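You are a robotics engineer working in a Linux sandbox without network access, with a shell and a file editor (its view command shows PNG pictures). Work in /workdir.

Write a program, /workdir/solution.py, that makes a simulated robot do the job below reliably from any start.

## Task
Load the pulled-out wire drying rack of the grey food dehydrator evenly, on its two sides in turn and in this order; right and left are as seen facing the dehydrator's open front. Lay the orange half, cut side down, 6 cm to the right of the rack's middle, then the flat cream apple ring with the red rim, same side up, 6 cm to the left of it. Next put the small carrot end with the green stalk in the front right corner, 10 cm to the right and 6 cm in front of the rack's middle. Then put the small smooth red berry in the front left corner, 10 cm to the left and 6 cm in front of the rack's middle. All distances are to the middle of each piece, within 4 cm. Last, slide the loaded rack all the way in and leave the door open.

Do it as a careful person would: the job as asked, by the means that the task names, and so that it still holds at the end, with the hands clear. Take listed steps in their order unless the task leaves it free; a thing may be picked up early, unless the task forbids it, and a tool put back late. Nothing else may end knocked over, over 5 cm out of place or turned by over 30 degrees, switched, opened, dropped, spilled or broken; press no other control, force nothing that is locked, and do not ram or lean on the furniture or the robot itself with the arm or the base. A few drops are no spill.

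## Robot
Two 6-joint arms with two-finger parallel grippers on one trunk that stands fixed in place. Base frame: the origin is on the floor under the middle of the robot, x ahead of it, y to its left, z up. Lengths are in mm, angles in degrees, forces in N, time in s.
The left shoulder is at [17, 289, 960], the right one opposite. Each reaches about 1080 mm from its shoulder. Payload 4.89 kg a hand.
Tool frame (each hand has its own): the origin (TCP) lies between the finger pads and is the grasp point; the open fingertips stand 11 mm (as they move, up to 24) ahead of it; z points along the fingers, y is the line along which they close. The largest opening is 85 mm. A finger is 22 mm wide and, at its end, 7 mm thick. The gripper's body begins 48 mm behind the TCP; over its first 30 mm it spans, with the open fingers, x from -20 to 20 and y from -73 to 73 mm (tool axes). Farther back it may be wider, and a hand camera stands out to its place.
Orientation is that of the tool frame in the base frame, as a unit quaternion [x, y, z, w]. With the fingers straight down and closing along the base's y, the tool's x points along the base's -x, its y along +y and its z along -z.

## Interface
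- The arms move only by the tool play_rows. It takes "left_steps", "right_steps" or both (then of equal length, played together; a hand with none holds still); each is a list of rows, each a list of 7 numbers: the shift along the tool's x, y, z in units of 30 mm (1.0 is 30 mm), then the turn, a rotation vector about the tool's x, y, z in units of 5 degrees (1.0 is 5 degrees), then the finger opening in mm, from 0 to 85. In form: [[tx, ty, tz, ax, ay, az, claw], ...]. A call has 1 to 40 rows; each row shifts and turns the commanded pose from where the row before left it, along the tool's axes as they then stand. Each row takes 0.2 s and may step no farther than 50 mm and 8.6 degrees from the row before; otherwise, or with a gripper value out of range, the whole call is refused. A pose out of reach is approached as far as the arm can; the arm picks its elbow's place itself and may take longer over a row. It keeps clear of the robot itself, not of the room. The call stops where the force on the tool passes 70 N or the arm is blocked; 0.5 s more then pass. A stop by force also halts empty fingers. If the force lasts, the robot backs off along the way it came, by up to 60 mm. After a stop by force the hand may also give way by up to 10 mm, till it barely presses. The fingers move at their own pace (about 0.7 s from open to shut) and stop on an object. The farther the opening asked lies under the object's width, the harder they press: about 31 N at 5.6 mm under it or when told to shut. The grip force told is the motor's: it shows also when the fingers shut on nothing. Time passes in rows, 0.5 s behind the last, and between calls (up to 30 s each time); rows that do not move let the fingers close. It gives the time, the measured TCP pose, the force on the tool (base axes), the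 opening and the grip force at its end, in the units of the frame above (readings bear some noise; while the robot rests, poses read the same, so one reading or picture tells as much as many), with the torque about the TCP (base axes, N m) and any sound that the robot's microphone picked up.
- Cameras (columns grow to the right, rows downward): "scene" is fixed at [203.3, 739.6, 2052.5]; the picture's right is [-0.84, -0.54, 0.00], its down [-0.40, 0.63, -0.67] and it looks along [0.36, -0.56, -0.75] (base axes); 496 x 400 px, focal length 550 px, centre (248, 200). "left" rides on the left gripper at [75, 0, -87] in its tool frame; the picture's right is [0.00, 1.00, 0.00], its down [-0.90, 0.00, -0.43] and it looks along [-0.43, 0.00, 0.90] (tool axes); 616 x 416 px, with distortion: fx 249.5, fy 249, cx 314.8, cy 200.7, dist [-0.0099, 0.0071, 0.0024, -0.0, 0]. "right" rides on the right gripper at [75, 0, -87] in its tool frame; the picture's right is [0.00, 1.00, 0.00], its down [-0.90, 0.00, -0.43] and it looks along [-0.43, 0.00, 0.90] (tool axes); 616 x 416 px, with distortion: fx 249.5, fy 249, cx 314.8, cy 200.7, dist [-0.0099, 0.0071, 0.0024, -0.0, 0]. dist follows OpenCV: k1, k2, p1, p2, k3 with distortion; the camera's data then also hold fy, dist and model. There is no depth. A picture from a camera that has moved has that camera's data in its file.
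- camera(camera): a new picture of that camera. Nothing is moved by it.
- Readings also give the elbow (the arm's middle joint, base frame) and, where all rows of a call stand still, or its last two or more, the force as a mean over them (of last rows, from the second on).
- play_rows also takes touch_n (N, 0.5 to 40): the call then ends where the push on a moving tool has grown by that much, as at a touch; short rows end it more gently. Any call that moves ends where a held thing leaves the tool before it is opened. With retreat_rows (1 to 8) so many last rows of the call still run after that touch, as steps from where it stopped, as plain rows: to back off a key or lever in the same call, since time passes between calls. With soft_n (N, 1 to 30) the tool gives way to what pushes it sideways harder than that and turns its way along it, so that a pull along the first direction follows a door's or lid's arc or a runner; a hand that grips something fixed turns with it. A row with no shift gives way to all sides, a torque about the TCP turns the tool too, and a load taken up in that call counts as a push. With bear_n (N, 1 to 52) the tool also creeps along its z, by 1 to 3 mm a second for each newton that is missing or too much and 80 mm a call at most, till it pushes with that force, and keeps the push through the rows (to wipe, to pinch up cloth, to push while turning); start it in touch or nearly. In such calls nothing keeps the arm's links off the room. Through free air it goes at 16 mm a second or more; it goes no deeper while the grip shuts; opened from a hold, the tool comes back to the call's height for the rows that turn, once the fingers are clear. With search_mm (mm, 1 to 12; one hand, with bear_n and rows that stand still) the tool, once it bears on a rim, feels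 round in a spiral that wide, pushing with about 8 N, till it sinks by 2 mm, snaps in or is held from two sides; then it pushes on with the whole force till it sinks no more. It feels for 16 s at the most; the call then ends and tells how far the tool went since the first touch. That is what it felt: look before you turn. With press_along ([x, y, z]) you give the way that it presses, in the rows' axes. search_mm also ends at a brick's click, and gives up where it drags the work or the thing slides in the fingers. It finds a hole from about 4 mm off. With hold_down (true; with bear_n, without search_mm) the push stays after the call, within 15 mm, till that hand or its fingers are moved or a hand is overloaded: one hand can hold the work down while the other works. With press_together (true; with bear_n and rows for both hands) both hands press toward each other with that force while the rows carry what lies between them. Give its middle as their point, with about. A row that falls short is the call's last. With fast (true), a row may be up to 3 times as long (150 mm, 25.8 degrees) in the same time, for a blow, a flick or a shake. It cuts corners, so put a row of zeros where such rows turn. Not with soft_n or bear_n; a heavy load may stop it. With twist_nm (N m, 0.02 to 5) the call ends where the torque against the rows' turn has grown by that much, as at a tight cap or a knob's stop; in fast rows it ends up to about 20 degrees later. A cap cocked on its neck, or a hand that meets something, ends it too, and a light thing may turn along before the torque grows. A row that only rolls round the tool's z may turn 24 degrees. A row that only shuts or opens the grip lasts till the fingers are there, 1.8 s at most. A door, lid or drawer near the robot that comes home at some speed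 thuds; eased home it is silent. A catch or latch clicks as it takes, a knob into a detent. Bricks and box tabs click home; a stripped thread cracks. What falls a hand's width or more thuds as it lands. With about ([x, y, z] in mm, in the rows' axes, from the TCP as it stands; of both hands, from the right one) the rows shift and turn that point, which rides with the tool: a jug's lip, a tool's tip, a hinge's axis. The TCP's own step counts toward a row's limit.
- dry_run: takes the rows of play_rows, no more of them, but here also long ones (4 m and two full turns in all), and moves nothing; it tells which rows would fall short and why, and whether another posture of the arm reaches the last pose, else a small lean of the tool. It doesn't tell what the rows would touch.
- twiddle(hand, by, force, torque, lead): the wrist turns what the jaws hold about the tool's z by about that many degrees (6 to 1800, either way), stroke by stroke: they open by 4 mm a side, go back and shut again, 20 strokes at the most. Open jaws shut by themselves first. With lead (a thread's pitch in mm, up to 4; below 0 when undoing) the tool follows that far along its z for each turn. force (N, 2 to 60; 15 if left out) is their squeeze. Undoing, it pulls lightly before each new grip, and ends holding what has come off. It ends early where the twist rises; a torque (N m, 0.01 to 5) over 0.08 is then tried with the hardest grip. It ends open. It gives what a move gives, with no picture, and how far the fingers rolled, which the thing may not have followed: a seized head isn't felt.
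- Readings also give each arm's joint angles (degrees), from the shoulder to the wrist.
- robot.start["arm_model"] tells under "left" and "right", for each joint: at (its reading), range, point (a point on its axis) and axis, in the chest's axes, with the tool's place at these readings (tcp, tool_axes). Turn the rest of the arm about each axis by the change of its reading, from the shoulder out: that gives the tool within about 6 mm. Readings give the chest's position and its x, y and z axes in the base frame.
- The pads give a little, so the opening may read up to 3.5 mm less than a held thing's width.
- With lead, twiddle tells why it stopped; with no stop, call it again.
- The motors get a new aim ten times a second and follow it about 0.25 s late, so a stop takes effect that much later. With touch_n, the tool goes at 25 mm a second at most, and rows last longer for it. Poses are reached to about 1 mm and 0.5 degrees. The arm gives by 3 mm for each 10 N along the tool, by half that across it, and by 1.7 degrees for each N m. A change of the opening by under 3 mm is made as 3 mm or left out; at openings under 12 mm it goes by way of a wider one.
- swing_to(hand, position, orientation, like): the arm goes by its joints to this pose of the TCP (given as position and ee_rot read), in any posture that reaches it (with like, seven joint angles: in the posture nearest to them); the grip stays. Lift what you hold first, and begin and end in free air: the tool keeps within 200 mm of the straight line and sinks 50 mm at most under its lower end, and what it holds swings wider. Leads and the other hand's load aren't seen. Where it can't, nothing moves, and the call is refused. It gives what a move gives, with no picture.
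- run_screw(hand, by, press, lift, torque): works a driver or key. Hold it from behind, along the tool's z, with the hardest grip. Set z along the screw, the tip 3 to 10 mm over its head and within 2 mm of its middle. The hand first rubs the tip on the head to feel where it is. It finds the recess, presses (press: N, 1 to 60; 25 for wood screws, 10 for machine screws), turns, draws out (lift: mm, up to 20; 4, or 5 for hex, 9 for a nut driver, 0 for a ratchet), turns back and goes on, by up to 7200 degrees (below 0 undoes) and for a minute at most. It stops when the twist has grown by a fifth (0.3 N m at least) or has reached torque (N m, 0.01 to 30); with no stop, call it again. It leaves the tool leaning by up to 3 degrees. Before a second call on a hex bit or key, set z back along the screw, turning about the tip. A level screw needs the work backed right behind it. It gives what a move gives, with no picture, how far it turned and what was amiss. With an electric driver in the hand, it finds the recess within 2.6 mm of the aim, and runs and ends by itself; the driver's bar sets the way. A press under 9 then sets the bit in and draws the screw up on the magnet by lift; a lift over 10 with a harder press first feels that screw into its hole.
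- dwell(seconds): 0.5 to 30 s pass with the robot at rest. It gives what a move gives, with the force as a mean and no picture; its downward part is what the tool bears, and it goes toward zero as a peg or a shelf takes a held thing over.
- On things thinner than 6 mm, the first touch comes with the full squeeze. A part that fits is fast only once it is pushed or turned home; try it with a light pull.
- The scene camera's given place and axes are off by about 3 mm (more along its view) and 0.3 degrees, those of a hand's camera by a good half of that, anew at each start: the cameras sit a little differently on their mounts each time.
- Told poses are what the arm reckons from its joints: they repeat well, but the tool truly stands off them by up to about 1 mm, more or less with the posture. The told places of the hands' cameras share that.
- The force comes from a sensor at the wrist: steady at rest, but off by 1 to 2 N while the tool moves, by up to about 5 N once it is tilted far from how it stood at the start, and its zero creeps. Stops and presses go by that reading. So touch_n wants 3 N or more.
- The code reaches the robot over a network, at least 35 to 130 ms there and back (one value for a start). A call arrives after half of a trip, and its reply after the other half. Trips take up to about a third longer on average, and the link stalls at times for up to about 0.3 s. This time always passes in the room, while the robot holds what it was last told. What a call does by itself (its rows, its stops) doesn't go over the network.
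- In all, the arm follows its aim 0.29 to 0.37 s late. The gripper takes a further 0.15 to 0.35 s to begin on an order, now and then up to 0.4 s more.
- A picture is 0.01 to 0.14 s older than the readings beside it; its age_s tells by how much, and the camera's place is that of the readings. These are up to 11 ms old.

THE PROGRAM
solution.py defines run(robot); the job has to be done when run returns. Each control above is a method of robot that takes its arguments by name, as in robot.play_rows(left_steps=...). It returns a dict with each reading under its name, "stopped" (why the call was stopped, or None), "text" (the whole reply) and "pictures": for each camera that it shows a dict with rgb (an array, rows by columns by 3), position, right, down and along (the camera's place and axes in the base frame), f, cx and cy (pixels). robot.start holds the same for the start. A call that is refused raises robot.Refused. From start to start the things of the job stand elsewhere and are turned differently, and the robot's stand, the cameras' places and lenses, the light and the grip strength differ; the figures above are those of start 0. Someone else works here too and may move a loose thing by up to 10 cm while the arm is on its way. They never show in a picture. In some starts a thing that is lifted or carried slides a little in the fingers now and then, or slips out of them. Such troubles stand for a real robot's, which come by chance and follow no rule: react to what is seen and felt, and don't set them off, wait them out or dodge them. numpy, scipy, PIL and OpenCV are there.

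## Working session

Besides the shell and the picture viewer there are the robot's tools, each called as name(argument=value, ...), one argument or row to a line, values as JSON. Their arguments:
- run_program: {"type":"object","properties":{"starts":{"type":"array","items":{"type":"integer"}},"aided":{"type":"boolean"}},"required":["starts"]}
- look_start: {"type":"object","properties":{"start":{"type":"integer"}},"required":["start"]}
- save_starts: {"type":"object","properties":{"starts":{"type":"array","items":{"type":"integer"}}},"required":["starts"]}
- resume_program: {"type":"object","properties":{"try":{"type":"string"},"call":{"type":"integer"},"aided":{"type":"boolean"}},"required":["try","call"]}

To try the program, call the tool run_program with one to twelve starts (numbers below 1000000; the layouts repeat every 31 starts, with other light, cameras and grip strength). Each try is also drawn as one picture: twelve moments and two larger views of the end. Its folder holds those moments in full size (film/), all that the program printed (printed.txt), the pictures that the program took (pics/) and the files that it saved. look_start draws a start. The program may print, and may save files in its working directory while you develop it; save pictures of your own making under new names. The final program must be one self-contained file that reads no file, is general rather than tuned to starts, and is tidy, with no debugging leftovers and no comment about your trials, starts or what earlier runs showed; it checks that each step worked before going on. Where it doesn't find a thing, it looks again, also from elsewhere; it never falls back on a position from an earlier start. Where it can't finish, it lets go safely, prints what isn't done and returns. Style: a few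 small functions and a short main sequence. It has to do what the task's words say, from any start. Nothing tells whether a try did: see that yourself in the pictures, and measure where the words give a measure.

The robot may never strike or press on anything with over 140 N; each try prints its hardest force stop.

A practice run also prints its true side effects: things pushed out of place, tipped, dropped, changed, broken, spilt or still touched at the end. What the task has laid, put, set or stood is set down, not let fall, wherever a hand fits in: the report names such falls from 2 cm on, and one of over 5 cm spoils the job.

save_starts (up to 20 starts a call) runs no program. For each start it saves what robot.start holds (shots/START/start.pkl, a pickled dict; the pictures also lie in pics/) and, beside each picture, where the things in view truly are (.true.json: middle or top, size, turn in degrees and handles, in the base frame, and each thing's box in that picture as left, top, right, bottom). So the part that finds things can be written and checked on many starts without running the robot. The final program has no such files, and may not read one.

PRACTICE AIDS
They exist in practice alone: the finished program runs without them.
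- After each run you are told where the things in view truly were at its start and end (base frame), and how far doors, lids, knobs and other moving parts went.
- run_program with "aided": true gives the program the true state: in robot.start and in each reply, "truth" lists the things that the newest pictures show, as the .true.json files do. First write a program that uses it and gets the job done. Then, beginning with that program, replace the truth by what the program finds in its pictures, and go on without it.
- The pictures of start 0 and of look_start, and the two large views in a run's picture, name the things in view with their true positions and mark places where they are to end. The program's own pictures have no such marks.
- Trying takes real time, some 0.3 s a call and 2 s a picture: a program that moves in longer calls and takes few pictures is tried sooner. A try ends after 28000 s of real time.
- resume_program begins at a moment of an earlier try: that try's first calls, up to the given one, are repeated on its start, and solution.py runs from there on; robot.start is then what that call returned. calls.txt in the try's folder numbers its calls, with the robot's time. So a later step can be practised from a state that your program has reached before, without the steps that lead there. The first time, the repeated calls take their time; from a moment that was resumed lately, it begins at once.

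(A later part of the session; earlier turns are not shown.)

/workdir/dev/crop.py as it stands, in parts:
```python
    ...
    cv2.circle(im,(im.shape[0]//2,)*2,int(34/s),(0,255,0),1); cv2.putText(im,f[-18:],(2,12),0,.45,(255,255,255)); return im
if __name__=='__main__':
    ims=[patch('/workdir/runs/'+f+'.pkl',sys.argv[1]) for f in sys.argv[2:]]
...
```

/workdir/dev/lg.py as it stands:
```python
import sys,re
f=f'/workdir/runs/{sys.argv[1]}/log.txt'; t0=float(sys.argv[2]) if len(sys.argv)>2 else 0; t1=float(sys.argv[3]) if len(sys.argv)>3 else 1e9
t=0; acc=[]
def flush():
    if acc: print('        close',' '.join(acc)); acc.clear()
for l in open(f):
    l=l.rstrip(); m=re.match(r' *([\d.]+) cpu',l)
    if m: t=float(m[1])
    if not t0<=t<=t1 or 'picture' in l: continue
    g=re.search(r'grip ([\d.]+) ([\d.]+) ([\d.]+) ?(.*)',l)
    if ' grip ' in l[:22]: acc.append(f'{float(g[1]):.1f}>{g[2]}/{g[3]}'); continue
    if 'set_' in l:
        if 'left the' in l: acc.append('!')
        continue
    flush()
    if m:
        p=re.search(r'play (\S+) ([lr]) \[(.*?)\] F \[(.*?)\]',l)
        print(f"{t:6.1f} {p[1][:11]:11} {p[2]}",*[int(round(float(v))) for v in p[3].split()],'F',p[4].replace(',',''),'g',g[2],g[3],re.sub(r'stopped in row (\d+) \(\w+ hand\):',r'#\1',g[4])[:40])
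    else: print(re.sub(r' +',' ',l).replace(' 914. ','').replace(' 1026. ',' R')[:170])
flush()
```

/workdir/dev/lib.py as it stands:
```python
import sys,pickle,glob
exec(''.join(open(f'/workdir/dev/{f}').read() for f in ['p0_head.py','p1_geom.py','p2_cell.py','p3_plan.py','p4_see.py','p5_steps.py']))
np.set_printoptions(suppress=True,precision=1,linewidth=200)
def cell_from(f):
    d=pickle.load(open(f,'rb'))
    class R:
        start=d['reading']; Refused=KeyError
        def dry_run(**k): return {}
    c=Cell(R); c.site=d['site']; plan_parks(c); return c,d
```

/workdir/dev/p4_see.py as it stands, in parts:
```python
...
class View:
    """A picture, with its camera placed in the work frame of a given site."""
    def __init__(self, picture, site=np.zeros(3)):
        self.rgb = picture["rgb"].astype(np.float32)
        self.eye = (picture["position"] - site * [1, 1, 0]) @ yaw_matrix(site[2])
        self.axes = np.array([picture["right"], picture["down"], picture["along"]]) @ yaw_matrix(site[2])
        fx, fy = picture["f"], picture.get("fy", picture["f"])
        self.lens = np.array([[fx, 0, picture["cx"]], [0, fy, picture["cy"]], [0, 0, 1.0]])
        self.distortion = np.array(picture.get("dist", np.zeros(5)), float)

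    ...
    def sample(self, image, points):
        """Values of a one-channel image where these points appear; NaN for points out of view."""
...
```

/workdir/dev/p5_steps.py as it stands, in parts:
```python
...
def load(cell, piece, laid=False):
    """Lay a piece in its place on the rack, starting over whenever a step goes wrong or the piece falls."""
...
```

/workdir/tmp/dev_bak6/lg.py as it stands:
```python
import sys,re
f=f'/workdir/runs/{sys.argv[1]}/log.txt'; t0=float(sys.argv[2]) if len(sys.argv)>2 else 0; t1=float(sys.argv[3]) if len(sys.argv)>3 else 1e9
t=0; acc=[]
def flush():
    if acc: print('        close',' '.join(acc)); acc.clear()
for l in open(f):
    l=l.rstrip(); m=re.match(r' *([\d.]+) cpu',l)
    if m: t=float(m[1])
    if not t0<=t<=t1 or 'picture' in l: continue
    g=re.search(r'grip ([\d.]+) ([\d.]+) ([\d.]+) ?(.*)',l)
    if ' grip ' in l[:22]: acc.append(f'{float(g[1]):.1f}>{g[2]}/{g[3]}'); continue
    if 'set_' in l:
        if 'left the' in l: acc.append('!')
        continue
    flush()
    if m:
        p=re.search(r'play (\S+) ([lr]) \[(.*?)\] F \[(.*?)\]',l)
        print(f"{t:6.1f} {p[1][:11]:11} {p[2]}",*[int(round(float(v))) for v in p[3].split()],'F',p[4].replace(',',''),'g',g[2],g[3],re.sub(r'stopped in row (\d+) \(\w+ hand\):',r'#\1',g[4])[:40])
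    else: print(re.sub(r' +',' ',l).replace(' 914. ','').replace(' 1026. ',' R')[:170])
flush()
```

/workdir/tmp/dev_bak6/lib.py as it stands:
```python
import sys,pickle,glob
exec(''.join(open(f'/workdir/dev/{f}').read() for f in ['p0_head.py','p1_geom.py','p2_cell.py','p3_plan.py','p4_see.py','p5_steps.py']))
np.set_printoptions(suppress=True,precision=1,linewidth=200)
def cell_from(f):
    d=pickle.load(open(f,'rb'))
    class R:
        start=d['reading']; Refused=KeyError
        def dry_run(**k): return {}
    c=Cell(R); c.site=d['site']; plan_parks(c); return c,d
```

run_program(
  starts=[11,12,17,18,29,68],
  aided=true,
)

```text
start 11: the program ran to its end; ended at 344 s after 182 calls; force stops 0; side effects: none; picture: runs/056_start11/film.png
truly, at the start (base frame, mm): dehydrator middle rack top [800.0, 60.0, 1026.0], turned -90.0 degrees; apple ring middle [778.0, 514.0, 917.0], turned -168.0 degrees; carrot end middle [817.0, -269.0, 924.0], turned -15.0 degrees; frozen strawberry middle [781.0, 318.0, 927.0], turned -111.0 degrees; dehydrator middle tray middle [818.0, 60.0, 1024.0], slid to 170.0 (shut 0.0, open 170.0); dehydrator door middle [702.0, 283.0, 1041.0], turned to 115.0 degrees (shut 0.0, open 115.0)
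truly, at the end (base frame, mm): orange half middle [971.0, 0.0, 1044.0], turned -79.0 degrees; apple ring middle [958.0, 120.0, 1029.0], turned -173.0 degrees; carrot end middle [909.0, -41.0, 1036.0], turned 40.0 degrees; frozen strawberry middle [911.0, 160.0, 1039.0], turned -27.0 degrees; dehydrator middle tray middle [988.0, 60.0, 1024.0], slid to 0.0 (shut 0.0, open 170.0); dehydrator door middle [702.0, 283.0, 1041.0], turned to 115.0 degrees (shut 0.0, open 115.0); dehydrator dial middle [842.0, -50.0, 1196.0], turned to 0.0 degrees (shut 0.0, open 180.0); dehydrator top tray middle [988.0, 60.0, 1094.0], slid to 0.0 (shut 0.0, open 170.0); dehydrator bottom tray middle [988.0, 60.0, 954.0], slid to 0.0 (shut 0.0, open 170.0); pot cabinet drawer middle [864.0, -20.0, 785.0], slid to 0.0 (shut 0.0, open 384.0); food dehydrator middle [1006.0, 60.0, 1071.0], turned -90.0 degrees
truly, parts that move: dehydrator middle tray slides from 0 (shut) to 170 (open) mm: 170 at the start, -0 to 170 on the way, 0 at the end; dehydrator door turns from 0 (shut) to 115 (open) degrees: 115 at the start, 115 to 115 on the way, 115 at the end; dehydrator dial turns from 0 (shut) to 180 (open) degrees: 0 at the start, 0 to 0 on the way, 0 at the end; egg cooker lid turns from 0 (shut) to 100 (open) degrees: -0 at the start, -0 to -0 on the way, -0 at the end; egg cooker button slides from 0 (shut) to 3 (open) mm: -0 at the start, -0 to -0 on the way, -0 at the end; dehydrator top tray slides from 0 (shut) to 170 (open) mm: 0 at the start, 0 to 0 on the way, 0 at the end; dehydrator bottom tray slides from 0 (shut) to 170 (open) mm: 0 at the start, 0 to 0 on the way, 0 at the end; pot cabinet drawer slides from 0 (shut) to 384 (open) mm: 0 at the start, 0 to 0 on the way, 0 at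 the end
Site 0.46 [805.5  62.2   1.1]
Site 0.64 [799.   59.6  -0. ]
Trying the orange half again: it is not where it was

start 12: the program ran to its end; ended at 325 s after 169 calls; force stops 0; side effects: none; picture: runs/056_start12/film.png
truly, at the start (base frame, mm): orange half middle [1054.0, -150.0, 932.0], turned -90.0 degrees; dehydrator middle rack top [850.0, 110.0, 1026.0], turned -90.0 degrees; apple ring middle [1004.0, 490.0, 917.0], turned -90.0 degrees; carrot end middle [776.0, -195.0, 924.0], turned 132.0 degrees; frozen strawberry middle [861.0, 416.0, 927.0], turned -66.0 degrees; dehydrator middle tray middle [868.0, 110.0, 1024.0], slid to 170.0 (shut 0.0, open 170.0); dehydrator door middle [752.0, 333.0, 1041.0], turned to 115.0 degrees (shut 0.0, open 115.0)
truly, at the end (base frame, mm): orange half middle [1021.0, 50.0, 1044.0], turned -74.0 degrees; apple ring middle [1007.0, 169.0, 1029.0], turned -100.0 degrees; carrot end middle [959.0, 9.0, 1036.0], turned 141.0 degrees; frozen strawberry middle [957.0, 210.0, 1039.0], turned -21.0 degrees; dehydrator middle tray middle [1038.0, 110.0, 1024.0], slid to 0.0 (shut 0.0, open 170.0); dehydrator door middle [752.0, 333.0, 1041.0], turned to 115.0 degrees (shut 0.0, open 115.0); dehydrator dial middle [892.0, 0.0, 1196.0], turned to 0.0 degrees (shut 0.0, open 180.0); dehydrator top tray middle [1038.0, 110.0, 1094.0], slid to 0.0 (shut 0.0, open 170.0); dehydrator bottom tray middle [1038.0, 110.0, 954.0], slid to 0.0 (shut 0.0, open 170.0); pot cabinet drawer middle [914.0, 30.0, 785.0], slid to 0.0 (shut 0.0, open 384.0); food dehydrator middle [1056.0, 110.0, 1071.0], turned -90.0 degrees
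truly, parts that move: dehydrator middle tray slides from 0 (shut) to 170 (open) mm: 170 at the start, -0 to 170 on the way, 0 at the end; dehydrator door turns from 0 (shut) to 115 (open) degrees: 115 at the start, 115 to 115 on the way, 115 at the end; dehydrator dial turns from 0 (shut) to 180 (open) degrees: 0 at the start, 0 to 0 on the way, 0 at the end; egg cooker lid turns from 0 (shut) to 100 (open) degrees: -0 at the start, -0 to -0 on the way, -0 at the end; egg cooker button slides from 0 (shut) to 3 (open) mm: -0 at the start, -0 to -0 on the way, -0 at the end; dehydrator top tray slides from 0 (shut) to 170 (open) mm: 0 at the start, 0 to 0 on the way, 0 at the end; dehydrator bottom tray slides from 0 (shut) to 170 (open) mm: 0 at the start, 0 to 0 on the way, 0 at the end; pot cabinet drawer slides from 0 (shut) to 384 (open) mm: 0 at the start, 0 to 0 on the way, 0 at the end
Site 0.58 [845.7 104.1   0.9]
Site 0.65 [848.9 108.7  -0.1]

start 17: the program ran to its end; ended at 324 s after 174 calls; force stops 0; side effects: none; picture: runs/056_start17/film.png
truly, at the start (base frame, mm): dehydrator middle rack top [700.0, 60.0, 1026.0], turned -90.0 degrees; apple ring middle [873.0, 440.0, 917.0], turned -90.0 degrees; carrot end middle [738.0, -260.0, 924.0], turned -28.0 degrees; frozen strawberry middle [568.0, 555.0, 927.0], turned 165.0 degrees; dehydrator middle tray middle [718.0, 60.0, 1024.0], slid to 170.0 (shut 0.0, open 170.0); dehydrator door middle [602.0, 283.0, 1041.0], turned to 115.0 degrees (shut 0.0, open 115.0)
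truly, at the end (base frame, mm): orange half middle [870.0, -2.0, 1044.0], turned -71.0 degrees; dehydrator middle rack top [870.0, 60.0, 1026.0], turned -90.0 degrees; apple ring middle [870.0, 119.0, 1029.0], turned -40.0 degrees; carrot end middle [810.0, -42.0, 1036.0], turned -38.0 degrees; frozen strawberry middle [809.0, 156.0, 1039.0], turned 155.0 degrees; dehydrator middle tray middle [888.0, 60.0, 1024.0], slid to 0.0 (shut 0.0, open 170.0); dehydrator door middle [602.0, 283.0, 1041.0], turned to 115.0 degrees (shut 0.0, open 115.0); dehydrator dial middle [742.0, -50.0, 1196.0], turned to 0.0 degrees (shut 0.0, open 180.0); dehydrator top tray middle [888.0, 60.0, 1094.0], slid to 0.0 (shut 0.0, open 170.0); dehydrator bottom tray middle [888.0, 60.0, 954.0], slid to 0.0 (shut 0.0, open 170.0); pot cabinet drawer middle [764.0, -20.0, 785.0], slid to 0.0 (shut 0.0, open 384.0); food dehydrator middle [906.0, 60.0, 1071.0], turned -90.0 degrees
truly, parts that move: dehydrator middle tray slides from 0 (shut) to 170 (open) mm: 170 at the start, -0 to 170 on the way, 0 at the end; dehydrator door turns from 0 (shut) to 115 (open) degrees: 115 at the start, 115 to 115 on the way, 115 at the end; dehydrator dial turns from 0 (shut) to 180 (open) degrees: 0 at the start, 0 to 0 on the way, 0 at the end; dehydrator top tray slides from 0 (shut) to 170 (open) mm: 0 at the start, 0 to 0 on the way, 0 at the end; egg cooker lid turns from 0 (shut) to 100 (open) degrees: -0 at the start, -0 to -0 on the way, -0 at the end; egg cooker button slides from 0 (shut) to 3 (open) mm: -0 at the start, -0 to -0 on the way, -0 at the end; dehydrator bottom tray slides from 0 (shut) to 170 (open) mm: 0 at the start, 0 to 0 on the way, 0 at the end; pot cabinet drawer slides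 from 0 (shut) to 384 (open) mm: 0 at the start, 0 to 0 on the way, 0 at the end
Site 0.51 [700.9  54.3   0.3]
Site 0.62 [699.   58.1   0. ]

start 18: the program ran to its end; ended at 352 s after 199 calls; force stops 0; side effects: none; picture: runs/056_start18/film.png
truly, at the start (base frame, mm): orange half middle [1027.0, -200.0, 932.0], turned -90.0 degrees; dehydrator middle rack top [800.0, 60.0, 1026.0], turned -90.0 degrees; apple ring middle [977.0, 440.0, 917.0], turned -90.0 degrees; carrot end middle [798.0, -230.0, 924.0], turned -39.0 degrees; frozen strawberry middle [765.0, 418.0, 927.0], turned 143.0 degrees; dehydrator middle tray middle [818.0, 60.0, 1024.0], slid to 170.0 (shut 0.0, open 170.0); dehydrator door middle [702.0, 283.0, 1041.0], turned to 115.0 degrees (shut 0.0, open 115.0)
truly, at the end (base frame, mm): orange half middle [971.0, 0.0, 1044.0], turned -70.0 degrees; apple ring middle [969.0, 119.0, 1029.0], turned -40.0 degrees; carrot end middle [908.0, -42.0, 1036.0], turned -39.0 degrees; frozen strawberry middle [912.0, 158.0, 1039.0], turned 101.0 degrees; dehydrator middle tray middle [988.0, 60.0, 1024.0], slid to 0.0 (shut 0.0, open 170.0); dehydrator door middle [702.0, 283.0, 1041.0], turned to 115.0 degrees (shut 0.0, open 115.0); dehydrator dial middle [842.0, -50.0, 1196.0], turned to 0.0 degrees (shut 0.0, open 180.0); dehydrator top tray middle [988.0, 60.0, 1094.0], slid to 0.0 (shut 0.0, open 170.0); dehydrator bottom tray middle [988.0, 60.0, 954.0], slid to 0.0 (shut 0.0, open 170.0); pot cabinet drawer middle [864.0, -20.0, 785.0], slid to 0.0 (shut 0.0, open 384.0); food dehydrator middle [1006.0, 60.0, 1071.0], turned -90.0 degrees
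truly, parts that move: dehydrator middle tray slides from 0 (shut) to 170 (open) mm: 170 at the start, -0 to 170 on the way, 0 at the end; dehydrator door turns from 0 (shut) to 115 (open) degrees: 115 at the start, 115 to 115 on the way, 115 at the end; dehydrator dial turns from 0 (shut) to 180 (open) degrees: 0 at the start, 0 to 0 on the way, 0 at the end; egg cooker lid turns from 0 (shut) to 100 (open) degrees: -0 at the start, -0 to -0 on the way, -0 at the end; egg cooker button slides from 0 (shut) to 3 (open) mm: -0 at the start, -0 to -0 on the way, -0 at the end; dehydrator top tray slides from 0 (shut) to 170 (open) mm: 0 at the start, 0 to 0 on the way, 0 at the end; dehydrator bottom tray slides from 0 (shut) to 170 (open) mm: 0 at the start, 0 to 0 on the way, 0 at the end; pot cabinet drawer slides from 0 (shut) to 384 (open) mm: 0 at the start, 0 to 0 on the way, 0 at the end
Site 0.33 [806.9  56.3   0.6]
Site 0.67 [800.7  60.4   0. ]

start 29: the program ran to its end; ended at 444 s after 239 calls; force stops 0; side effects: apple ring tipped; picture: runs/056_start29/film.png
truly, at the start (base frame, mm): orange half middle [903.0, -100.0, 932.0], turned -90.0 degrees; dehydrator middle rack top [700.0, 160.0, 1026.0], turned -90.0 degrees; apple ring middle [706.0, 547.0, 917.0], turned -104.0 degrees; carrot end middle [727.0, -178.0, 924.0], turned 54.0 degrees; frozen strawberry middle [671.0, 771.0, 927.0], turned -97.0 degrees; dehydrator middle tray middle [718.0, 160.0, 1024.0], slid to 170.0 (shut 0.0, open 170.0); dehydrator door middle [602.0, 383.0, 1041.0], turned to 115.0 degrees (shut 0.0, open 115.0); dehydrator dial middle [742.0, 50.0, 1196.0], turned to 0.0 degrees (shut 0.0, open 180.0)
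truly, at the end (base frame, mm): orange half middle [874.0, 95.0, 1044.0], turned -80.0 degrees; apple ring middle [858.0, 215.0, 1029.0], turned -49.0 degrees; carrot end middle [808.0, 54.0, 1036.0], turned 83.0 degrees; frozen strawberry middle [813.0, 254.0, 1039.0], turned -103.0 degrees; dehydrator middle tray middle [888.0, 160.0, 1024.0], slid to 0.0 (shut 0.0, open 170.0); dehydrator door middle [602.0, 383.0, 1041.0], turned to 115.0 degrees (shut 0.0, open 115.0); dehydrator dial middle [742.0, 50.0, 1196.0], turned to 0.0 degrees (shut 0.0, open 180.0); dehydrator top tray middle [888.0, 160.0, 1094.0], slid to 0.0 (shut 0.0, open 170.0); dehydrator bottom tray middle [888.0, 160.0, 954.0], slid to 0.0 (shut 0.0, open 170.0); pot cabinet drawer middle [764.0, 80.0, 785.0], slid to 0.0 (shut 0.0, open 384.0); food dehydrator middle [906.0, 160.0, 1071.0], turned -90.0 degrees
truly, parts that move: dehydrator middle tray slides from 0 (shut) to 170 (open) mm: 170 at the start, -0 to 170 on the way, 0 at the end; dehydrator door turns from 0 (shut) to 115 (open) degrees: 115 at the start, 115 to 115 on the way, 115 at the end; dehydrator dial turns from 0 (shut) to 180 (open) degrees: 0 at the start, 0 to 0 on the way, 0 at the end; dehydrator top tray slides from 0 (shut) to 170 (open) mm: 0 at the start, 0 to 0 on the way, 0 at the end; dehydrator bottom tray slides from 0 (shut) to 170 (open) mm: 0 at the start, 0 to 0 on the way, 0 at the end; pot cabinet drawer slides from 0 (shut) to 384 (open) mm: 0 at the start, 0 to 0 on the way, 0 at the end; dehydrator fan turns from 0 (shut) to 360 (open) degrees: -0 at the start, -0 to -0 on the way, 0 at the end; egg cooker button slides from 0 (shut) to 3 (open) mm: -0 at the start, -0 to -0 on the way, -0 at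 the end
Site 0.40 [697.2 161.6  -0.3]
Site 0.58 [702.1 155.4   0.1]
Trying the orange half again: stopped in row 4 (right hand): the held thing left the tool; the commanded pose is now the measured one
Trying the apple ring again: stopped in row 11 (left hand): the held thing left the tool; the commanded pose is now the measured one

start 68: the program ran to its end; ended at 381 s after 214 calls; force stops 0; side effects: none; picture: runs/056_start68/film.png
truly, at the start (base frame, mm): orange half middle [800.0, -414.0, 932.0], turned -90.0 degrees; dehydrator middle rack top [750.0, -90.0, 1026.0], turned -90.0 degrees; apple ring middle [693.0, 303.0, 917.0], turned 82.0 degrees; carrot end middle [678.0, -347.0, 924.0], turned 36.0 degrees; frozen strawberry middle [683.0, 223.0, 927.0], turned -83.0 degrees; dehydrator middle tray middle [768.0, -90.0, 1024.0], slid to 170.0 (shut 0.0, open 170.0); dehydrator door middle [652.0, 133.0, 1041.0], turned to 115.0 degrees (shut 0.0, open 115.0)
truly, at the end (base frame, mm): orange half middle [924.0, -152.0, 1044.0], turned -95.0 degrees; dehydrator middle rack top [920.0, -90.0, 1026.0], turned -90.0 degrees; apple ring middle [913.0, -33.0, 1029.0], turned 121.0 degrees; carrot end middle [862.0, -193.0, 1036.0], turned 48.0 degrees; frozen strawberry middle [874.0, 2.0, 1038.0], turned -23.0 degrees; dehydrator middle tray middle [938.0, -90.0, 1024.0], slid to 0.0 (shut 0.0, open 170.0); dehydrator door middle [652.0, 133.0, 1041.0], turned to 115.0 degrees (shut 0.0, open 115.0); dehydrator dial middle [792.0, -200.0, 1196.0], turned to 0.0 degrees (shut 0.0, open 180.0); dehydrator top tray middle [938.0, -90.0, 1094.0], slid to 0.0 (shut 0.0, open 170.0); dehydrator bottom tray middle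 [938.0, -90.0, 954.0], slid to 0.0 (shut 0.0, open 170.0); pot cabinet drawer middle [814.0, -170.0, 785.0], slid to 0.0 (shut 0.0, open 384.0); food dehydrator middle [956.0, -90.0, 1071.0], turned -90.0 degrees
truly, parts that move: dehydrator middle tray slides from 0 (shut) to 170 (open) mm: 170 at the start, -0 to 170 on the way, 0 at the end; dehydrator door turns from 0 (shut) to 115 (open) degrees: 115 at the start, 115 to 115 on the way, 115 at the end; dehydrator dial turns from 0 (shut) to 180 (open) degrees: 0 at the start, 0 to 0 on the way, 0 at the end; egg cooker lid turns from 0 (shut) to 100 (open) degrees: -0 at the start, -0 to -0 on the way, -0 at the end; egg cooker button slides from 0 (shut) to 3 (open) mm: -0 at the start, -0 to -0 on the way, -0 at the end; pot cabinet drawer slides from 0 (shut) to 384 (open) mm: 0 at the start, 0 to 0 on the way, 0 at the end; dehydrator top tray slides from 0 (shut) to 170 (open) mm: 0 at the start, 0 to 0 on the way, 0 at the end; dehydrator bottom tray slides from 0 (shut) to 170 (open) mm: 0 at the start, 0 to 0 on the way, 0 at the end
Site 0.50 [751.5 -97.6   0.3]
Site 0.62 [753.2 -92.8  -0.2]
Trying the orange half again: stopped in row 12 (right hand): the held thing left the tool; the commanded pose is now the measured one
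Trying the berry again: it did not come to rest in the fingers
```

```bash
cd /workdir/dev && python lg.py 056_start29 95 300 | cut -c1-170; ls ../runs/056_start29 ../runs/056_start29/pics | head -70; cat falls.py
```

```text
  98.3 reach_fo/tr r 126 -255 1006 180 0 -50 F -2.1 0.4 -2.7 g 85.1 0.1 
 seen orange half[ 202. -255.7]
 101.8 reach_fo/mo r 170 -256 969 180 0 -50 F -2.3 0.5 -2.6 g 85.1 0.0 
 seen orange half[ 202. -255.7]
 104.4 reach_fo/mo r 197 -256 948 180 0 -50 F -2.1 0.8 -3.0 g 85.1 0.0 
 106.2 reach_fo/mo r 197 -256 934 180 0 -50 F -2.4 0.8 -2.7 g 85.1 0.2 
 108.7 take/reach_ r 197 -256 929 180 0 -50 F -1.5 0.5 -2.5 g 85.1 0.1 #9 TOUCH
 109.7 reach_fo/mo r 197 -255 933 180 0 -50 F -2.3 0.1 -2.8 g 85.1 0.0 
        close 67.4>68.4/3.0 64.3>66.8/8.6
 129.7 put/travel  r -20 -64 1072 190 0 -50 F -2.8 0.5 -4.0 g 66.8 9.0 
 131.5 load/put    r -4 -61 1055 190 0 -50 F -2.4 1.1 -3.5 g 66.8 8.8 
 134.1 load/put    r -4 -61 1045 190 0 -49 F -2.2 1.0 -1.4 g 66.8 8.9 #10 TOUCH
        close 64.3>66.8/8.8
 142.4 release/mov r -73 -73 1118 190 0 -49 F -2.6 0.5 -3.4 g 85.1 0.1 
 seen orange half[ 1.1 -60. R] carrot end[ 25. -336.1]
 153.5 use_arm/tra r -252 -704 1281 -17 0 0 F -1.6 -0.6 -0.6 g 85.1 0.1 
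 158.8 reach_fo/tr l -12 396 1034 -20 0 15 F -1.2 -0.1 0.0 g 85.1 0.1 
 seen apple ring[ 5. 388.4]
 162.1 reach_fo/mo l -1 390 982 -20 0 15 F -0.6 0.5 0.2 g 85.1 0.0 
 seen apple ring[ 6. 388.1]
 164.7 reach_fo/mo l 8 387 948 -20 0 15 F -0.5 0.4 -0.1 g 85.1 0.1 
 166.5 reach_fo/mo l 8 388 935 -20 0 15 F -0.6 0.7 0.2 g 85.1 0.0 
 169.3 take/reach_ l 9 388 928 -20 0 15 F -1.0 0.2 0.7 g 85.1 0.4 #11 TOUCH
 170.4 reach_fo/mo l 9 387 935 -20 0 15 F -0.9 0.1 -0.4 g 85.1 0.2 
        close 67.0>67.1/0.0 66.3>66.8/0.9 65.6>66.4/1.9
 194.8 put/travel  l 29 325 1164 -21 0 17 F -0.9 0.1 -0.1 g 65.5 0.0 #11 the held thing left the tool; the co
Trying the apple ring again: stopped in row 11 (left hand): the held thing left the tool; the commanded pose is now the measured one
        close 65.6>65.5/0.1
 201.2 load/withdr l 29 325 1164 -21 0 17 F -1.0 0.3 -0.6 g 85.1 0.1 
 203.9 aim_came/tr l -121 430 1258 0 0 10 F -0.4 -0.4 -0.3 g 85.1 0.2 
 seen berry[-31.6 611.4] apple ring[-16.4 353.]
 210.2 reach_fo/tr l -27 372 1033 -60 0 15 F -0.7 -0.6 0.0 g 85.1 0.0 
 seen apple ring[-17.8 354.3]
 213.5 reach_fo/mo l -21 360 982 -60 0 15 F -0.8 -0.4 1.1 g 85.1 0.0 
 seen apple ring[-17.7 354.4]
 216.1 reach_fo/mo l -16 352 948 -60 0 15 F -1.3 -0.8 0.0 g 85.1 0.0 
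 217.9 reach_fo/mo l -16 352 934 -60 0 15 F -1.1 -0.4 0.0 g 85.1 0.0 
 220.5 take/reach_ l -17 352 928 -60 0 15 F -1.0 -0.8 1.3 g 85.1 0.2 #10 TOUCH
 221.7 reach_fo/mo l -17 352 934 -60 0 15 F -1.4 -0.5 -0.4 g 85.1 0.0 
        close 67.0>67.1/0.0 66.3>66.4/0.0 65.6>66.4/0.0 64.9>65.5/0.6 64.2>65.2/1.6
 262.8 put/travel  l -13 61 1078 -10 0 15 F -0.8 0.0 -0.2 g 65.2 0.9 
 264.6 load/put    l -10 59 1056 -10 0 15 F -0.9 0.1 0.2 g 65.2 0.9 
 267.1 load/put    l -10 60 1047 -10 0 15 F -0.9 0.2 1.0 g 65.2 1.5 #10 TOUCH
        close 64.2>64.8/1.4
 275.5 release/mov l -34 64 1148 -10 0 15 F -0.5 -0.2 -0.5 g 84.8 0.0 
 seen orange half[ 1.9 -64.3 R] apple ring[ -12.7 56.8 R] carrot end[ 24.3 -341.5]
 287.4 reach_fo/tr l -8 -336 1042 -10 0 20 F -1.1 -0.2 -0.1 g 56.0 0.0 
 seen carrot end[ 26.8 -337.]
 290.8 reach_fo/mo l 14 -334 989 -10 0 20 F -1.3 0.2 -0.1 g 56.0 0.0 
 seen carrot end[ 28. -337.1]
 293.4 reach_fo/mo l 27 -336 956 -10 0 20 F -1.2 0.3 0.1 g 56.0 0.2 
 295.1 reach_fo/mo l 26 -337 942 -10 0 20 F -0.8 0.0 0.4 g 56.0 0.0 
 297.6 take/reach_ l 27 -337 938 -10 0 20 F -0.5 -0.4 0.9 g 56.0 0.3 #9 TOUCH
 298.8 reach_fo/mo l 27 -337 943 -10 0 20 F -0.7 -0.1 -0.2 g 56.0 0.1 
../runs/056_start29:
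calls.txt
film
film.png
log.txt
p001.pkl
p002.pkl
p003.pkl
p004.pkl
p005.pkl
p006.pkl
p007.pkl
p008.pkl
p009.pkl
p010.pkl
p011.pkl
p012.pkl
p013.pkl
p014.pkl
p015.pkl
p016.pkl
p017.pkl
p018.pkl
p019.pkl
p020.pkl
p021.pkl
p022.pkl
p023.pkl
p024.pkl
p025.pkl
pics
printed.txt
solution.py

../runs/056_start29/pics:
000_left.json
000_left.png
000_right.json
000_right.png
000_scene.json
000_scene.png
001_scene.json
001_scene.png
002_left.json
002_left.png
003_right.json
003_right.png
009_left.json
009_left.png
013_left.json
013_left.png
019_right.json
019_right.png
025_right.json
025_right.png
027_right.json
027_right.png
056_right.json
056_right.png
062_right.json
062_right.png
064_right.json
064_right.png
092_right.json
092_right.png
100_left.json
100_left.png
103_left.json
103_left.png
134_left.json
import sys,re,pickle,glob,numpy as np,os
np.set_printoptions(suppress=True,precision=0,linewidth=200)
for d in sys.argv[1:]:
    f=d+'/log.txt'
    if not os.path.exists(f): continue
    L=open(f).read().split('\n'); last=None; pic=0
    for i,l in enumerate(L):
        m=re.match(r' +picture (\d+)',l)
        if m: pic=int(m[1])
        m=re.match(r' *([\d.]+) cpu *\d+ (\w+) (\S+) ([lr]) \[(.*?)\] F \[.*?\] grip ([\d.]+) ([\d.]+) ([\d.]+) ?(.*)',l)
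        if not m: continue
        if m[2]=='play' and 'put' in m[3] and 'left the' in m[9]:
            name=re.search(r'Trying the (.*?) again',L[i+1])
            if not name: continue
            name=name[1].replace('berry','frozen strawberry'); land=None
            for k in range(pic+1,pic+6):
                try: p=pickle.load(open(f'{d}/p{k:03d}.pkl','rb'))
                except Exception: break
                T={t['name']:t for t in p['truth'] or []}
                if name in T:
                    s=p['site']; a=np.radians(s[2]); R=np.array([[np.cos(a),-np.sin(a),0],[np.sin(a),np.cos(a),0],[0,0,1]])
                    land=((np.array(T[name]['centre'])-[*s[:2],0])@R,T[name]['tilt']); break
            print(d,name[:6],'from',np.array(last[5].split(),float)[:2],'row',re.search(r'row (\d+)',m[9])[1],'stop',np.array(m[5].split(),float),'land',land)
        last=m
```

```bash
cd /workdir/dev && python lg.py 056_start68 230 400 | cut -c1-170; grep -n "tipped" ../runs/*/*.txt | cut -c1-200 | head
```

```text
 234.2 put/travel  r -60 -100 1086 40 0 0 F 0.0 -0.7 -1.0 g 27.6 5.4 
 235.9 load/put    r -60 -100 1062 40 0 0 F 0.1 -0.2 0.1 g 27.6 5.5 
 238.2 load/put    r -60 -100 1053 40 0 0 F 0.2 0.1 0.9 g 27.6 5.2 #9 TOUCH
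        close 25.6>27.6/5.5
 246.2 release/mov r -60 -100 1157 40 0 0 F 0.8 -0.3 -0.4 g 56.0 0.0 
 seen orange half[ 2.1 -61.4 R] carrot end[ -58.2 -102.5 R]
 253.5 use_arm/tra r -414 -603 1276 -46 0 0 F 0.0 0.5 -0.1 g 56.0 0.1 
 260.0 reach_fo/tr l -88 346 1042 -65 0 20 F -0.1 0.0 -0.4 g 56.4 0.1 
 seen berry[-74.5 317.8]
 263.2 reach_fo/mo l -80 330 990 -65 0 20 F -0.1 0.1 -0.8 g 56.4 0.1 
 seen berry[-74.2 317.]
 265.6 reach_fo/mo l -75 318 957 -65 0 20 F 0.2 0.4 0.0 g 56.4 0.0 
 267.4 reach_fo/mo l -74 318 943 -65 0 20 F 0.3 -0.5 -0.4 g 56.4 0.1 
 270.1 take/reach_ l -74 318 936 -65 0 20 F -0.1 0.2 0.0 g 56.4 0.5 #11 TOUCH
 271.2 reach_fo/mo l -74 317 943 -65 0 20 F 0.6 -0.1 -1.2 g 56.4 0.0 
        close 30.0>30.4/0.1 29.6>29.1/0.0 29.2>29.1/0.0 28.8>28.8/0.8
 303.6 put/travel  l -68 103 1088 -20 0 20 F 0.6 -0.1 -0.4 g 28.8 0.2 
 305.3 load/put    l -61 100 1065 -20 0 20 F 0.4 -0.3 -0.3 g 28.8 0.5 
 308.4 load/put    l -61 100 1052 -20 0 20 F 0.1 0.2 -0.2 g 28.8 0.6 #12 TOUCH
        close 28.8>28.8/0.2
Trying the berry again: it did not come to rest in the fingers
        close 28.8>28.8/0.6
 318.7 load/withdr l -80 107 1122 -20 0 20 F -0.2 -0.3 -1.0 g 28.8 0.1 
 324.7 put/travel  l -67 103 1088 -20 0 20 F 0.7 0.5 -0.8 g 28.8 0.2 
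 326.4 load/put    l -62 101 1065 -20 0 20 F 0.2 0.0 -0.5 g 28.8 0.3 
 329.4 load/put    l -61 101 1052 -20 0 20 F 0.3 0.3 -0.2 g 28.8 0.3 #12 TOUCH
        close 28.8>28.8/0.1
 337.2 release/mov l -90 112 1150 -20 0 20 F 0.4 -0.1 -0.7 g 56.4 0.1 
 seen apple ring[ -11.5 59.1 R] berry[ -52.3 95.2 R] carrot end[ -62.5 -100.7 R] orange half[ -2.5 -59.6 R]
 348.6 use_arm/tra l -352 739 1277 33 0 0 F -0.3 -0.6 -0.4 g 56.4 0.0 
 353.4 aim_came/tr r -105 0 1238 0 0 10 F 0.2 -0.3 -0.5 g 56.0 0.1 
 seen carrot end[ -59. -103.3 R] orange half[ 1.5 -62.1 R] berry[ -49.9 92.4 R] apple ring[ -7.4 57.2 R]
 358.6 slide_in/tr r -174 -1 1038 0 0 55 F 0.4 0.5 -1.9 g 0.0 26.2 
 360.4 slide_in/mo r -145 0 1038 0 0 55 F 0.1 1.2 -1.8 g 0.0 26.1 
 372.8 run/slide_  r 20 0 1036 0 0 55 F -2.6 1.5 -2.1 g 0.0 24.4 
 377.4 run/slide_  r 36 0 1036 0 0 55 F -1.4 1.0 -1.7 g 0.0 24.2 #20 TOUCH
 380.8 slide_in/mo r -176 0 1087 0 0 55 F 1.2 0.3 -2.4 g 0.0 26.2 
```

```bash
cd /workdir/dev && python - <<'E'
import pickle,numpy as np,cv2,re,glob
from lib import *
d='../runs/056_start29'
tiles=[]
for f in sorted(glob.glob(d+'/p0*.pkl')):
    p=pickle.load(open(f,'rb'))
    T={t['name']:t for t in p['truth'] or []}
    if 'apple ring' in T and 'reach_for' in p['tag']:
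        t=T['apple ring']; print(f[-8:],p['tag'],{k:t[k] for k in t if k!='name'})
        b=np.array(t['box']).astype(int); c=(b[:2]+b[2:])//2
        if b[2]-b[0]>60:
            im=p['pic']['rgb']; im=np.pad(im,((100,100),(100,100),(0,0)))[c[1]+20:c[1]+180,c[0]+20:c[0]+180]
            tiles.append(cv2.resize(im,None,fx=2.5,fy=2.5,interpolation=cv2.INTER_CUBIC))
cv2.imwrite('../tmp/flip.png',np.hstack(tiles[:4])[...,::-1])
E
python falls.py ../runs/0[3-5]*_start* | grep apple
```

```text
p007.pkl look/reach_for/take/load {'centre': [706.0, 547.0, 917.0], 'size': [68.0, 65.0, 6.0], 'yaw': -104.0, 'tilt': 0, 'foot_top_z': [914.0, 920.0]}
../runs/037_start21 apple  from [-82. 383.] row 14 stop [ -40.  245. 1255.  -12.    0.   54.] land (array([-31., 273., 917.]), 0)
../runs/037_start21 apple  from [-34. 275.] row 6 stop [-128.  347.  957.   98.    0.  -46.] land (array([-39., 274., 917.]), 0)
../runs/043_start0 apple  from [57. 22.] row 3 stop [  26.   29. 1071.   10.    0.   47.] land (array([  73.,   26., 1029.]), 0)
../runs/043_start1 apple  from [-101.  354.] row 9 stop [ -21.  317. 1128.  -64.    0.   19.] land (array([  -3.,   60., 1029.]), 0)
../runs/043_start1 apple  from [56. 46.] row 3 stop [  18.   48. 1066.   -6.    0.   44.] land (array([  72.,   45., 1029.]), 0)
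../runs/043_start21 apple  from [-81. 380.] row 26 stop [ -38.   72. 1064. -176.   -0.  -56.] land (array([-108.,   85.,  917.]), 0)
../runs/043_start21 apple  from [-112.   86.] row 10 stop [ -99.   82. 1072.   -6.   -0.   52.] land (array([-247.,   92.,    3.]), 180)
../runs/046_start1 apple  from [-101.  353.] row 24 stop [ -60.   96. 1194.  -43.   -0.   11.] land (array([-235.,  211.,    3.]), 0)
../runs/054_start64 apple  from [-21. 265.] row 10 stop [  14.  313. 1108.  -74.    0.   12.] land (array([  1., 307., 917.]), 0)
../runs/056_start29 apple  from [  9. 387.] row 11 stop [  29.  325. 1164.  -21.    0.   17.] land (array([-17., 358., 917.]), 180)Traceback (most recent call last):
  File "<stdin>", line 10, in <module>
KeyError: 'box'
```

View /workdir/tmp/flip.png

```text
The path /workdir/tmp/flip.png does not exist. Please provide a valid path.
```

```bash
cd /workdir/dev && cat lib.py && cat > v_flip.py <<'E'
import pickle,numpy as np,cv2,re,glob,sys
from lib import *
def top(p,centre,n=200,half=42):
    v=View(p['pic'])
    g=np.linspace(-half,half,n); X,Y=np.meshgrid(-g,-g,indexing='ij')
    pts=np.stack([centre[0]+X,centre[1]+Y,0*X+centre[2]+3],-1)
    return np.nan_to_num(np.stack([v.sample(v.rgb[...,c],pts) for c in range(3)],-1)).astype(np.uint8)
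if __name__=='__main__':
  d=sys.argv[1]; tiles=[]
  for f in sorted(glob.glob(d+'/p0*.pkl')):
    p=pickle.load(open(f,'rb'))
    T={t['name']:t for t in p['truth'] or []}
    if 'apple ring' in T:
        t=T['apple ring']; dist=np.linalg.norm(np.array(t['centre'])-p['pic']['position'])
        print(f[-8:],p['tag'],t['centre'],t['yaw'],t['tilt'],round(dist))
        if dist<260:
            im=top(p,t['centre'],300); cv2.putText(im,f"{f[-7:-4]} t{t['tilt']} y{t['yaw']}",(4,16),0,.5,(0,0,255),1); tiles.append(im)
  while len(tiles)%4: tiles.append(tiles[0]*0)
  cv2.imwrite('../tmp/flip.png',np.vstack([np.hstack(tiles[i:i+4]) for i in range(0,len(tiles),4)])[...,::-1])
E
python v_flip.py ../runs/056_start29
```

```text
import sys,pickle,glob
exec(''.join(open(f'/workdir/dev/{f}').read() for f in ['p0_head.py','p1_geom.py','p2_cell.py','p3_plan.py','p4_see.py','p5_steps.py']))
np.set_printoptions(suppress=True,precision=1,linewidth=200)
def cell_from(f):
    d=pickle.load(open(f,'rb'))
    class R:
        start=d['reading']; Refused=KeyError
        def dry_run(**k): return {}
    c=Cell(R); c.site=d['site']; plan_parks(c); return c,d
p001.pkl find_dehydrator/run/run/<module> [706.0, 547.0, 917.0] -104.0 0 1585
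p002.pkl find_dehydrator/run/run/<module> [706.0, 547.0, 917.0] -104.0 0 523
p003.pkl find_dehydrator/run/run/<module> [706.0, 547.0, 917.0] -104.0 0 1192
p004.pkl find_dehydrator/run/run/<module> [706.0, 547.0, 917.0] -104.0 0 697
p005.pkl look/search/find_food/run [706.0, 547.0, 917.0] -104.0 0 541
p006.pkl look/search/find_food/run [706.0, 547.0, 917.0] -104.0 0 801
p007.pkl look/reach_for/take/load [706.0, 547.0, 917.0] -104.0 0 683
p008.pkl look/reach_for/take/load [706.0, 547.0, 917.0] -104.0 0 682
p009.pkl look/search/load/run [706.0, 547.0, 917.0] -104.0 0 738
p010.pkl look/reach_for/take/load [706.0, 547.0, 917.0] -104.0 0 684
p011.pkl look/reach_for/take/load [706.0, 547.0, 917.0] -104.0 0 683
p012.pkl look/release/put/load [706.0, 547.0, 917.0] -104.0 0 570
p013.pkl look/reach_for/take/load [706.0, 547.0, 917.0] -104.0 0 215
p014.pkl look/reach_for/take/load [706.0, 547.0, 917.0] -104.0 0 165
p015.pkl look/search/load/run [685.0, 513.0, 917.0] -100.0 180 463
p016.pkl look/reach_for/take/load [685.0, 513.0, 917.0] -100.0 180 214
p017.pkl look/reach_for/take/load [685.0, 513.0, 917.0] -100.0 180 165
p018.pkl look/release/put/load [688.0, 215.0, 1029.0] -49.0 180 217
p019.pkl look/reach_for/take/load [688.0, 215.0, 1029.0] -49.0 180 396
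p020.pkl look/reach_for/take/load [688.0, 215.0, 1029.0] -49.0 180 384
p021.pkl look/release/put/load [688.0, 215.0, 1029.0] -49.0 180 323
p022.pkl look/reach_for/take/load [688.0, 215.0, 1029.0] -49.0 180 592
p023.pkl look/reach_for/take/load [688.0, 215.0, 1029.0] -49.0 180 592
p024.pkl look/release/put/load [688.0, 215.0, 1029.0] -49.0 180 248
p025.pkl look/check_rack/run/run [688.0, 215.0, 1029.0] -49.0 180 342
```

View /workdir/tmp/flip.png

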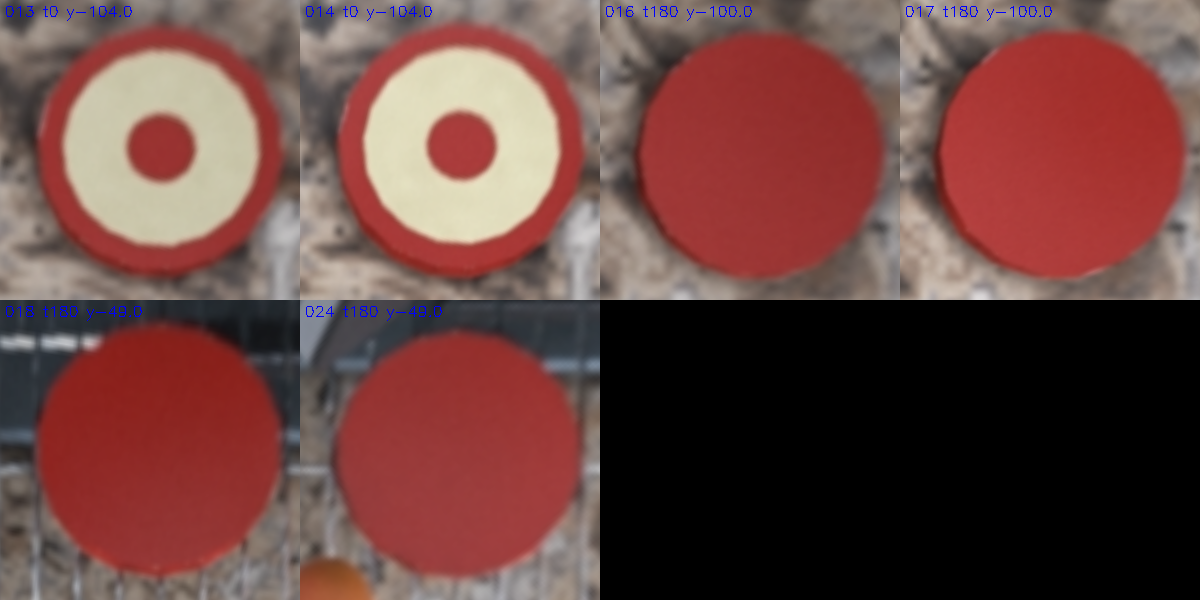

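```bash
cd /workdir/dev && python falls.py ../runs/0[2-5]*_start* | grep -v apple | cut -c1-170; python - <<'E'
import pickle,glob,collections
seen=collections.defaultdict(set)
for f in glob.glob('/workdir/runs/0[3-5]*_start*/p0*.pkl'):
    try: p=pickle.load(open(f,'rb'))
    except Exception: continue
    for t in p.get('truth') or []:
        if t['name'] in('apple ring','orange half','carrot end','frozen strawberry') and t.get('tilt',0)>8: seen[f.split('/')[-2],t['name']].add((t['tilt'],t['centre'][2]))
for k in sorted(seen): print(k,sorted(seen[k])[:5])
E
```

```text
../runs/025_start18 orange from [ 221. -262.] row 10 stop [ -13. -255. 1044. -132.   -0.  -50.] land (array([  26., -254.,  932.]), 0)
../runs/025_start29 orange from [ 197. -260.] row 8 stop [  41. -277. 1030.  162.    0.  -46.] land (array([ 104., -302.,  932.]), 0)
../runs/027_start21 orange from [ -98. -329.] row 5 stop [ -75. -264.  963.   29.    0.   27.] land (array([ -95., -315.,  932.]), 0)
../runs/037_start21 carrot from [-63. -97.] row 22 stop [ -54. -293. 1009.  -51.    3.   -4.] land (array([ -56., -284.,  924.]), 0)
../runs/046_start1 orange from [ 140. -258.] row 9 stop [  22. -254.  997.   14.   -0.   34.] land (array([  46., -269.,  932.]), 0)
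../runs/046_start1 orange from [  42. -267.] row 10 stop [ -27. -209. 1054.    8.    0.   31.] land (array([   7., -243.,  932.]), 0)
../runs/046_start1 orange from [   4. -241.] row 14 stop [ -54.  -89. 1082.    5.   -0.   36.] land (array([ -44.,  -96., 1044.]), 0)
../runs/046_start1 orange from [-46. -92.] row 6 stop [ -32.  -77. 1073.  -20.   -0.   30.] land (array([ -37.,  -85., 1044.]), 0)
../runs/050_start22 orange from [ 169. -260.] row 5 stop [  98. -240. 1009.   31.   -0.   31.] land (array([ 171., -260.,  932.]), 0)
../runs/051_start23 orange from [ 66. -81.] row 1 stop [  66.  -81. 1064.  -10.    0.   45.] land (array([  89.,  -85., 1044.]), 0)
../runs/054_start65 orange from [ -85. -214.] row 16 stop [ -52.  -76. 1077.   -2.   -0.   30.] land (array([ -42.,  -95., 1044.]), 0)
../runs/056_start29 orange from [ 195. -256.] row 4 stop [ 184. -256.  956.  180.    0.  -50.] land (array([ 204., -256.,  932.]), 0)
../runs/056_start68 orange from [  47. -322.] row 12 stop [  12. -279. 1007.  -22.    0.   37.] land (array([  28., -301.,  932.]), 0)
('043_start0', 'frozen strawberry') [(23, 1039.0), (53, 1038.0)]
('043_start21', 'apple ring') [(180, 3.0)]
('044_start0', 'frozen strawberry') [(23, 1039.0)]
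('045_start0', 'frozen strawberry') [(23, 1039.0)]
('046_start13', 'frozen strawberry') [(23, 1039.0)]
('050_start14', 'frozen strawberry') [(29, 1038.0)]
('050_start19', 'frozen strawberry') [(53, 1038.0)]
('050_start23', 'frozen strawberry') [(29, 1038.0)]
('051_start23', 'frozen strawberry') [(29, 1038.0)]
('052_start23', 'frozen strawberry') [(29, 1038.0)]
('053_start23', 'frozen strawberry') [(29, 1038.0)]
('054_start27', 'frozen strawberry') [(29, 1038.0)]
('054_start28', 'frozen strawberry') [(29, 1038.0)]
('054_start66', 'frozen strawberry') [(23, 1039.0)]
('056_start29', 'apple ring') [(180, 917.0), (180, 1029.0)]
('056_start29', 'frozen strawberry') [(23, 1039.0)]
('056_start68', 'frozen strawberry') [(53, 1038.0)]
```

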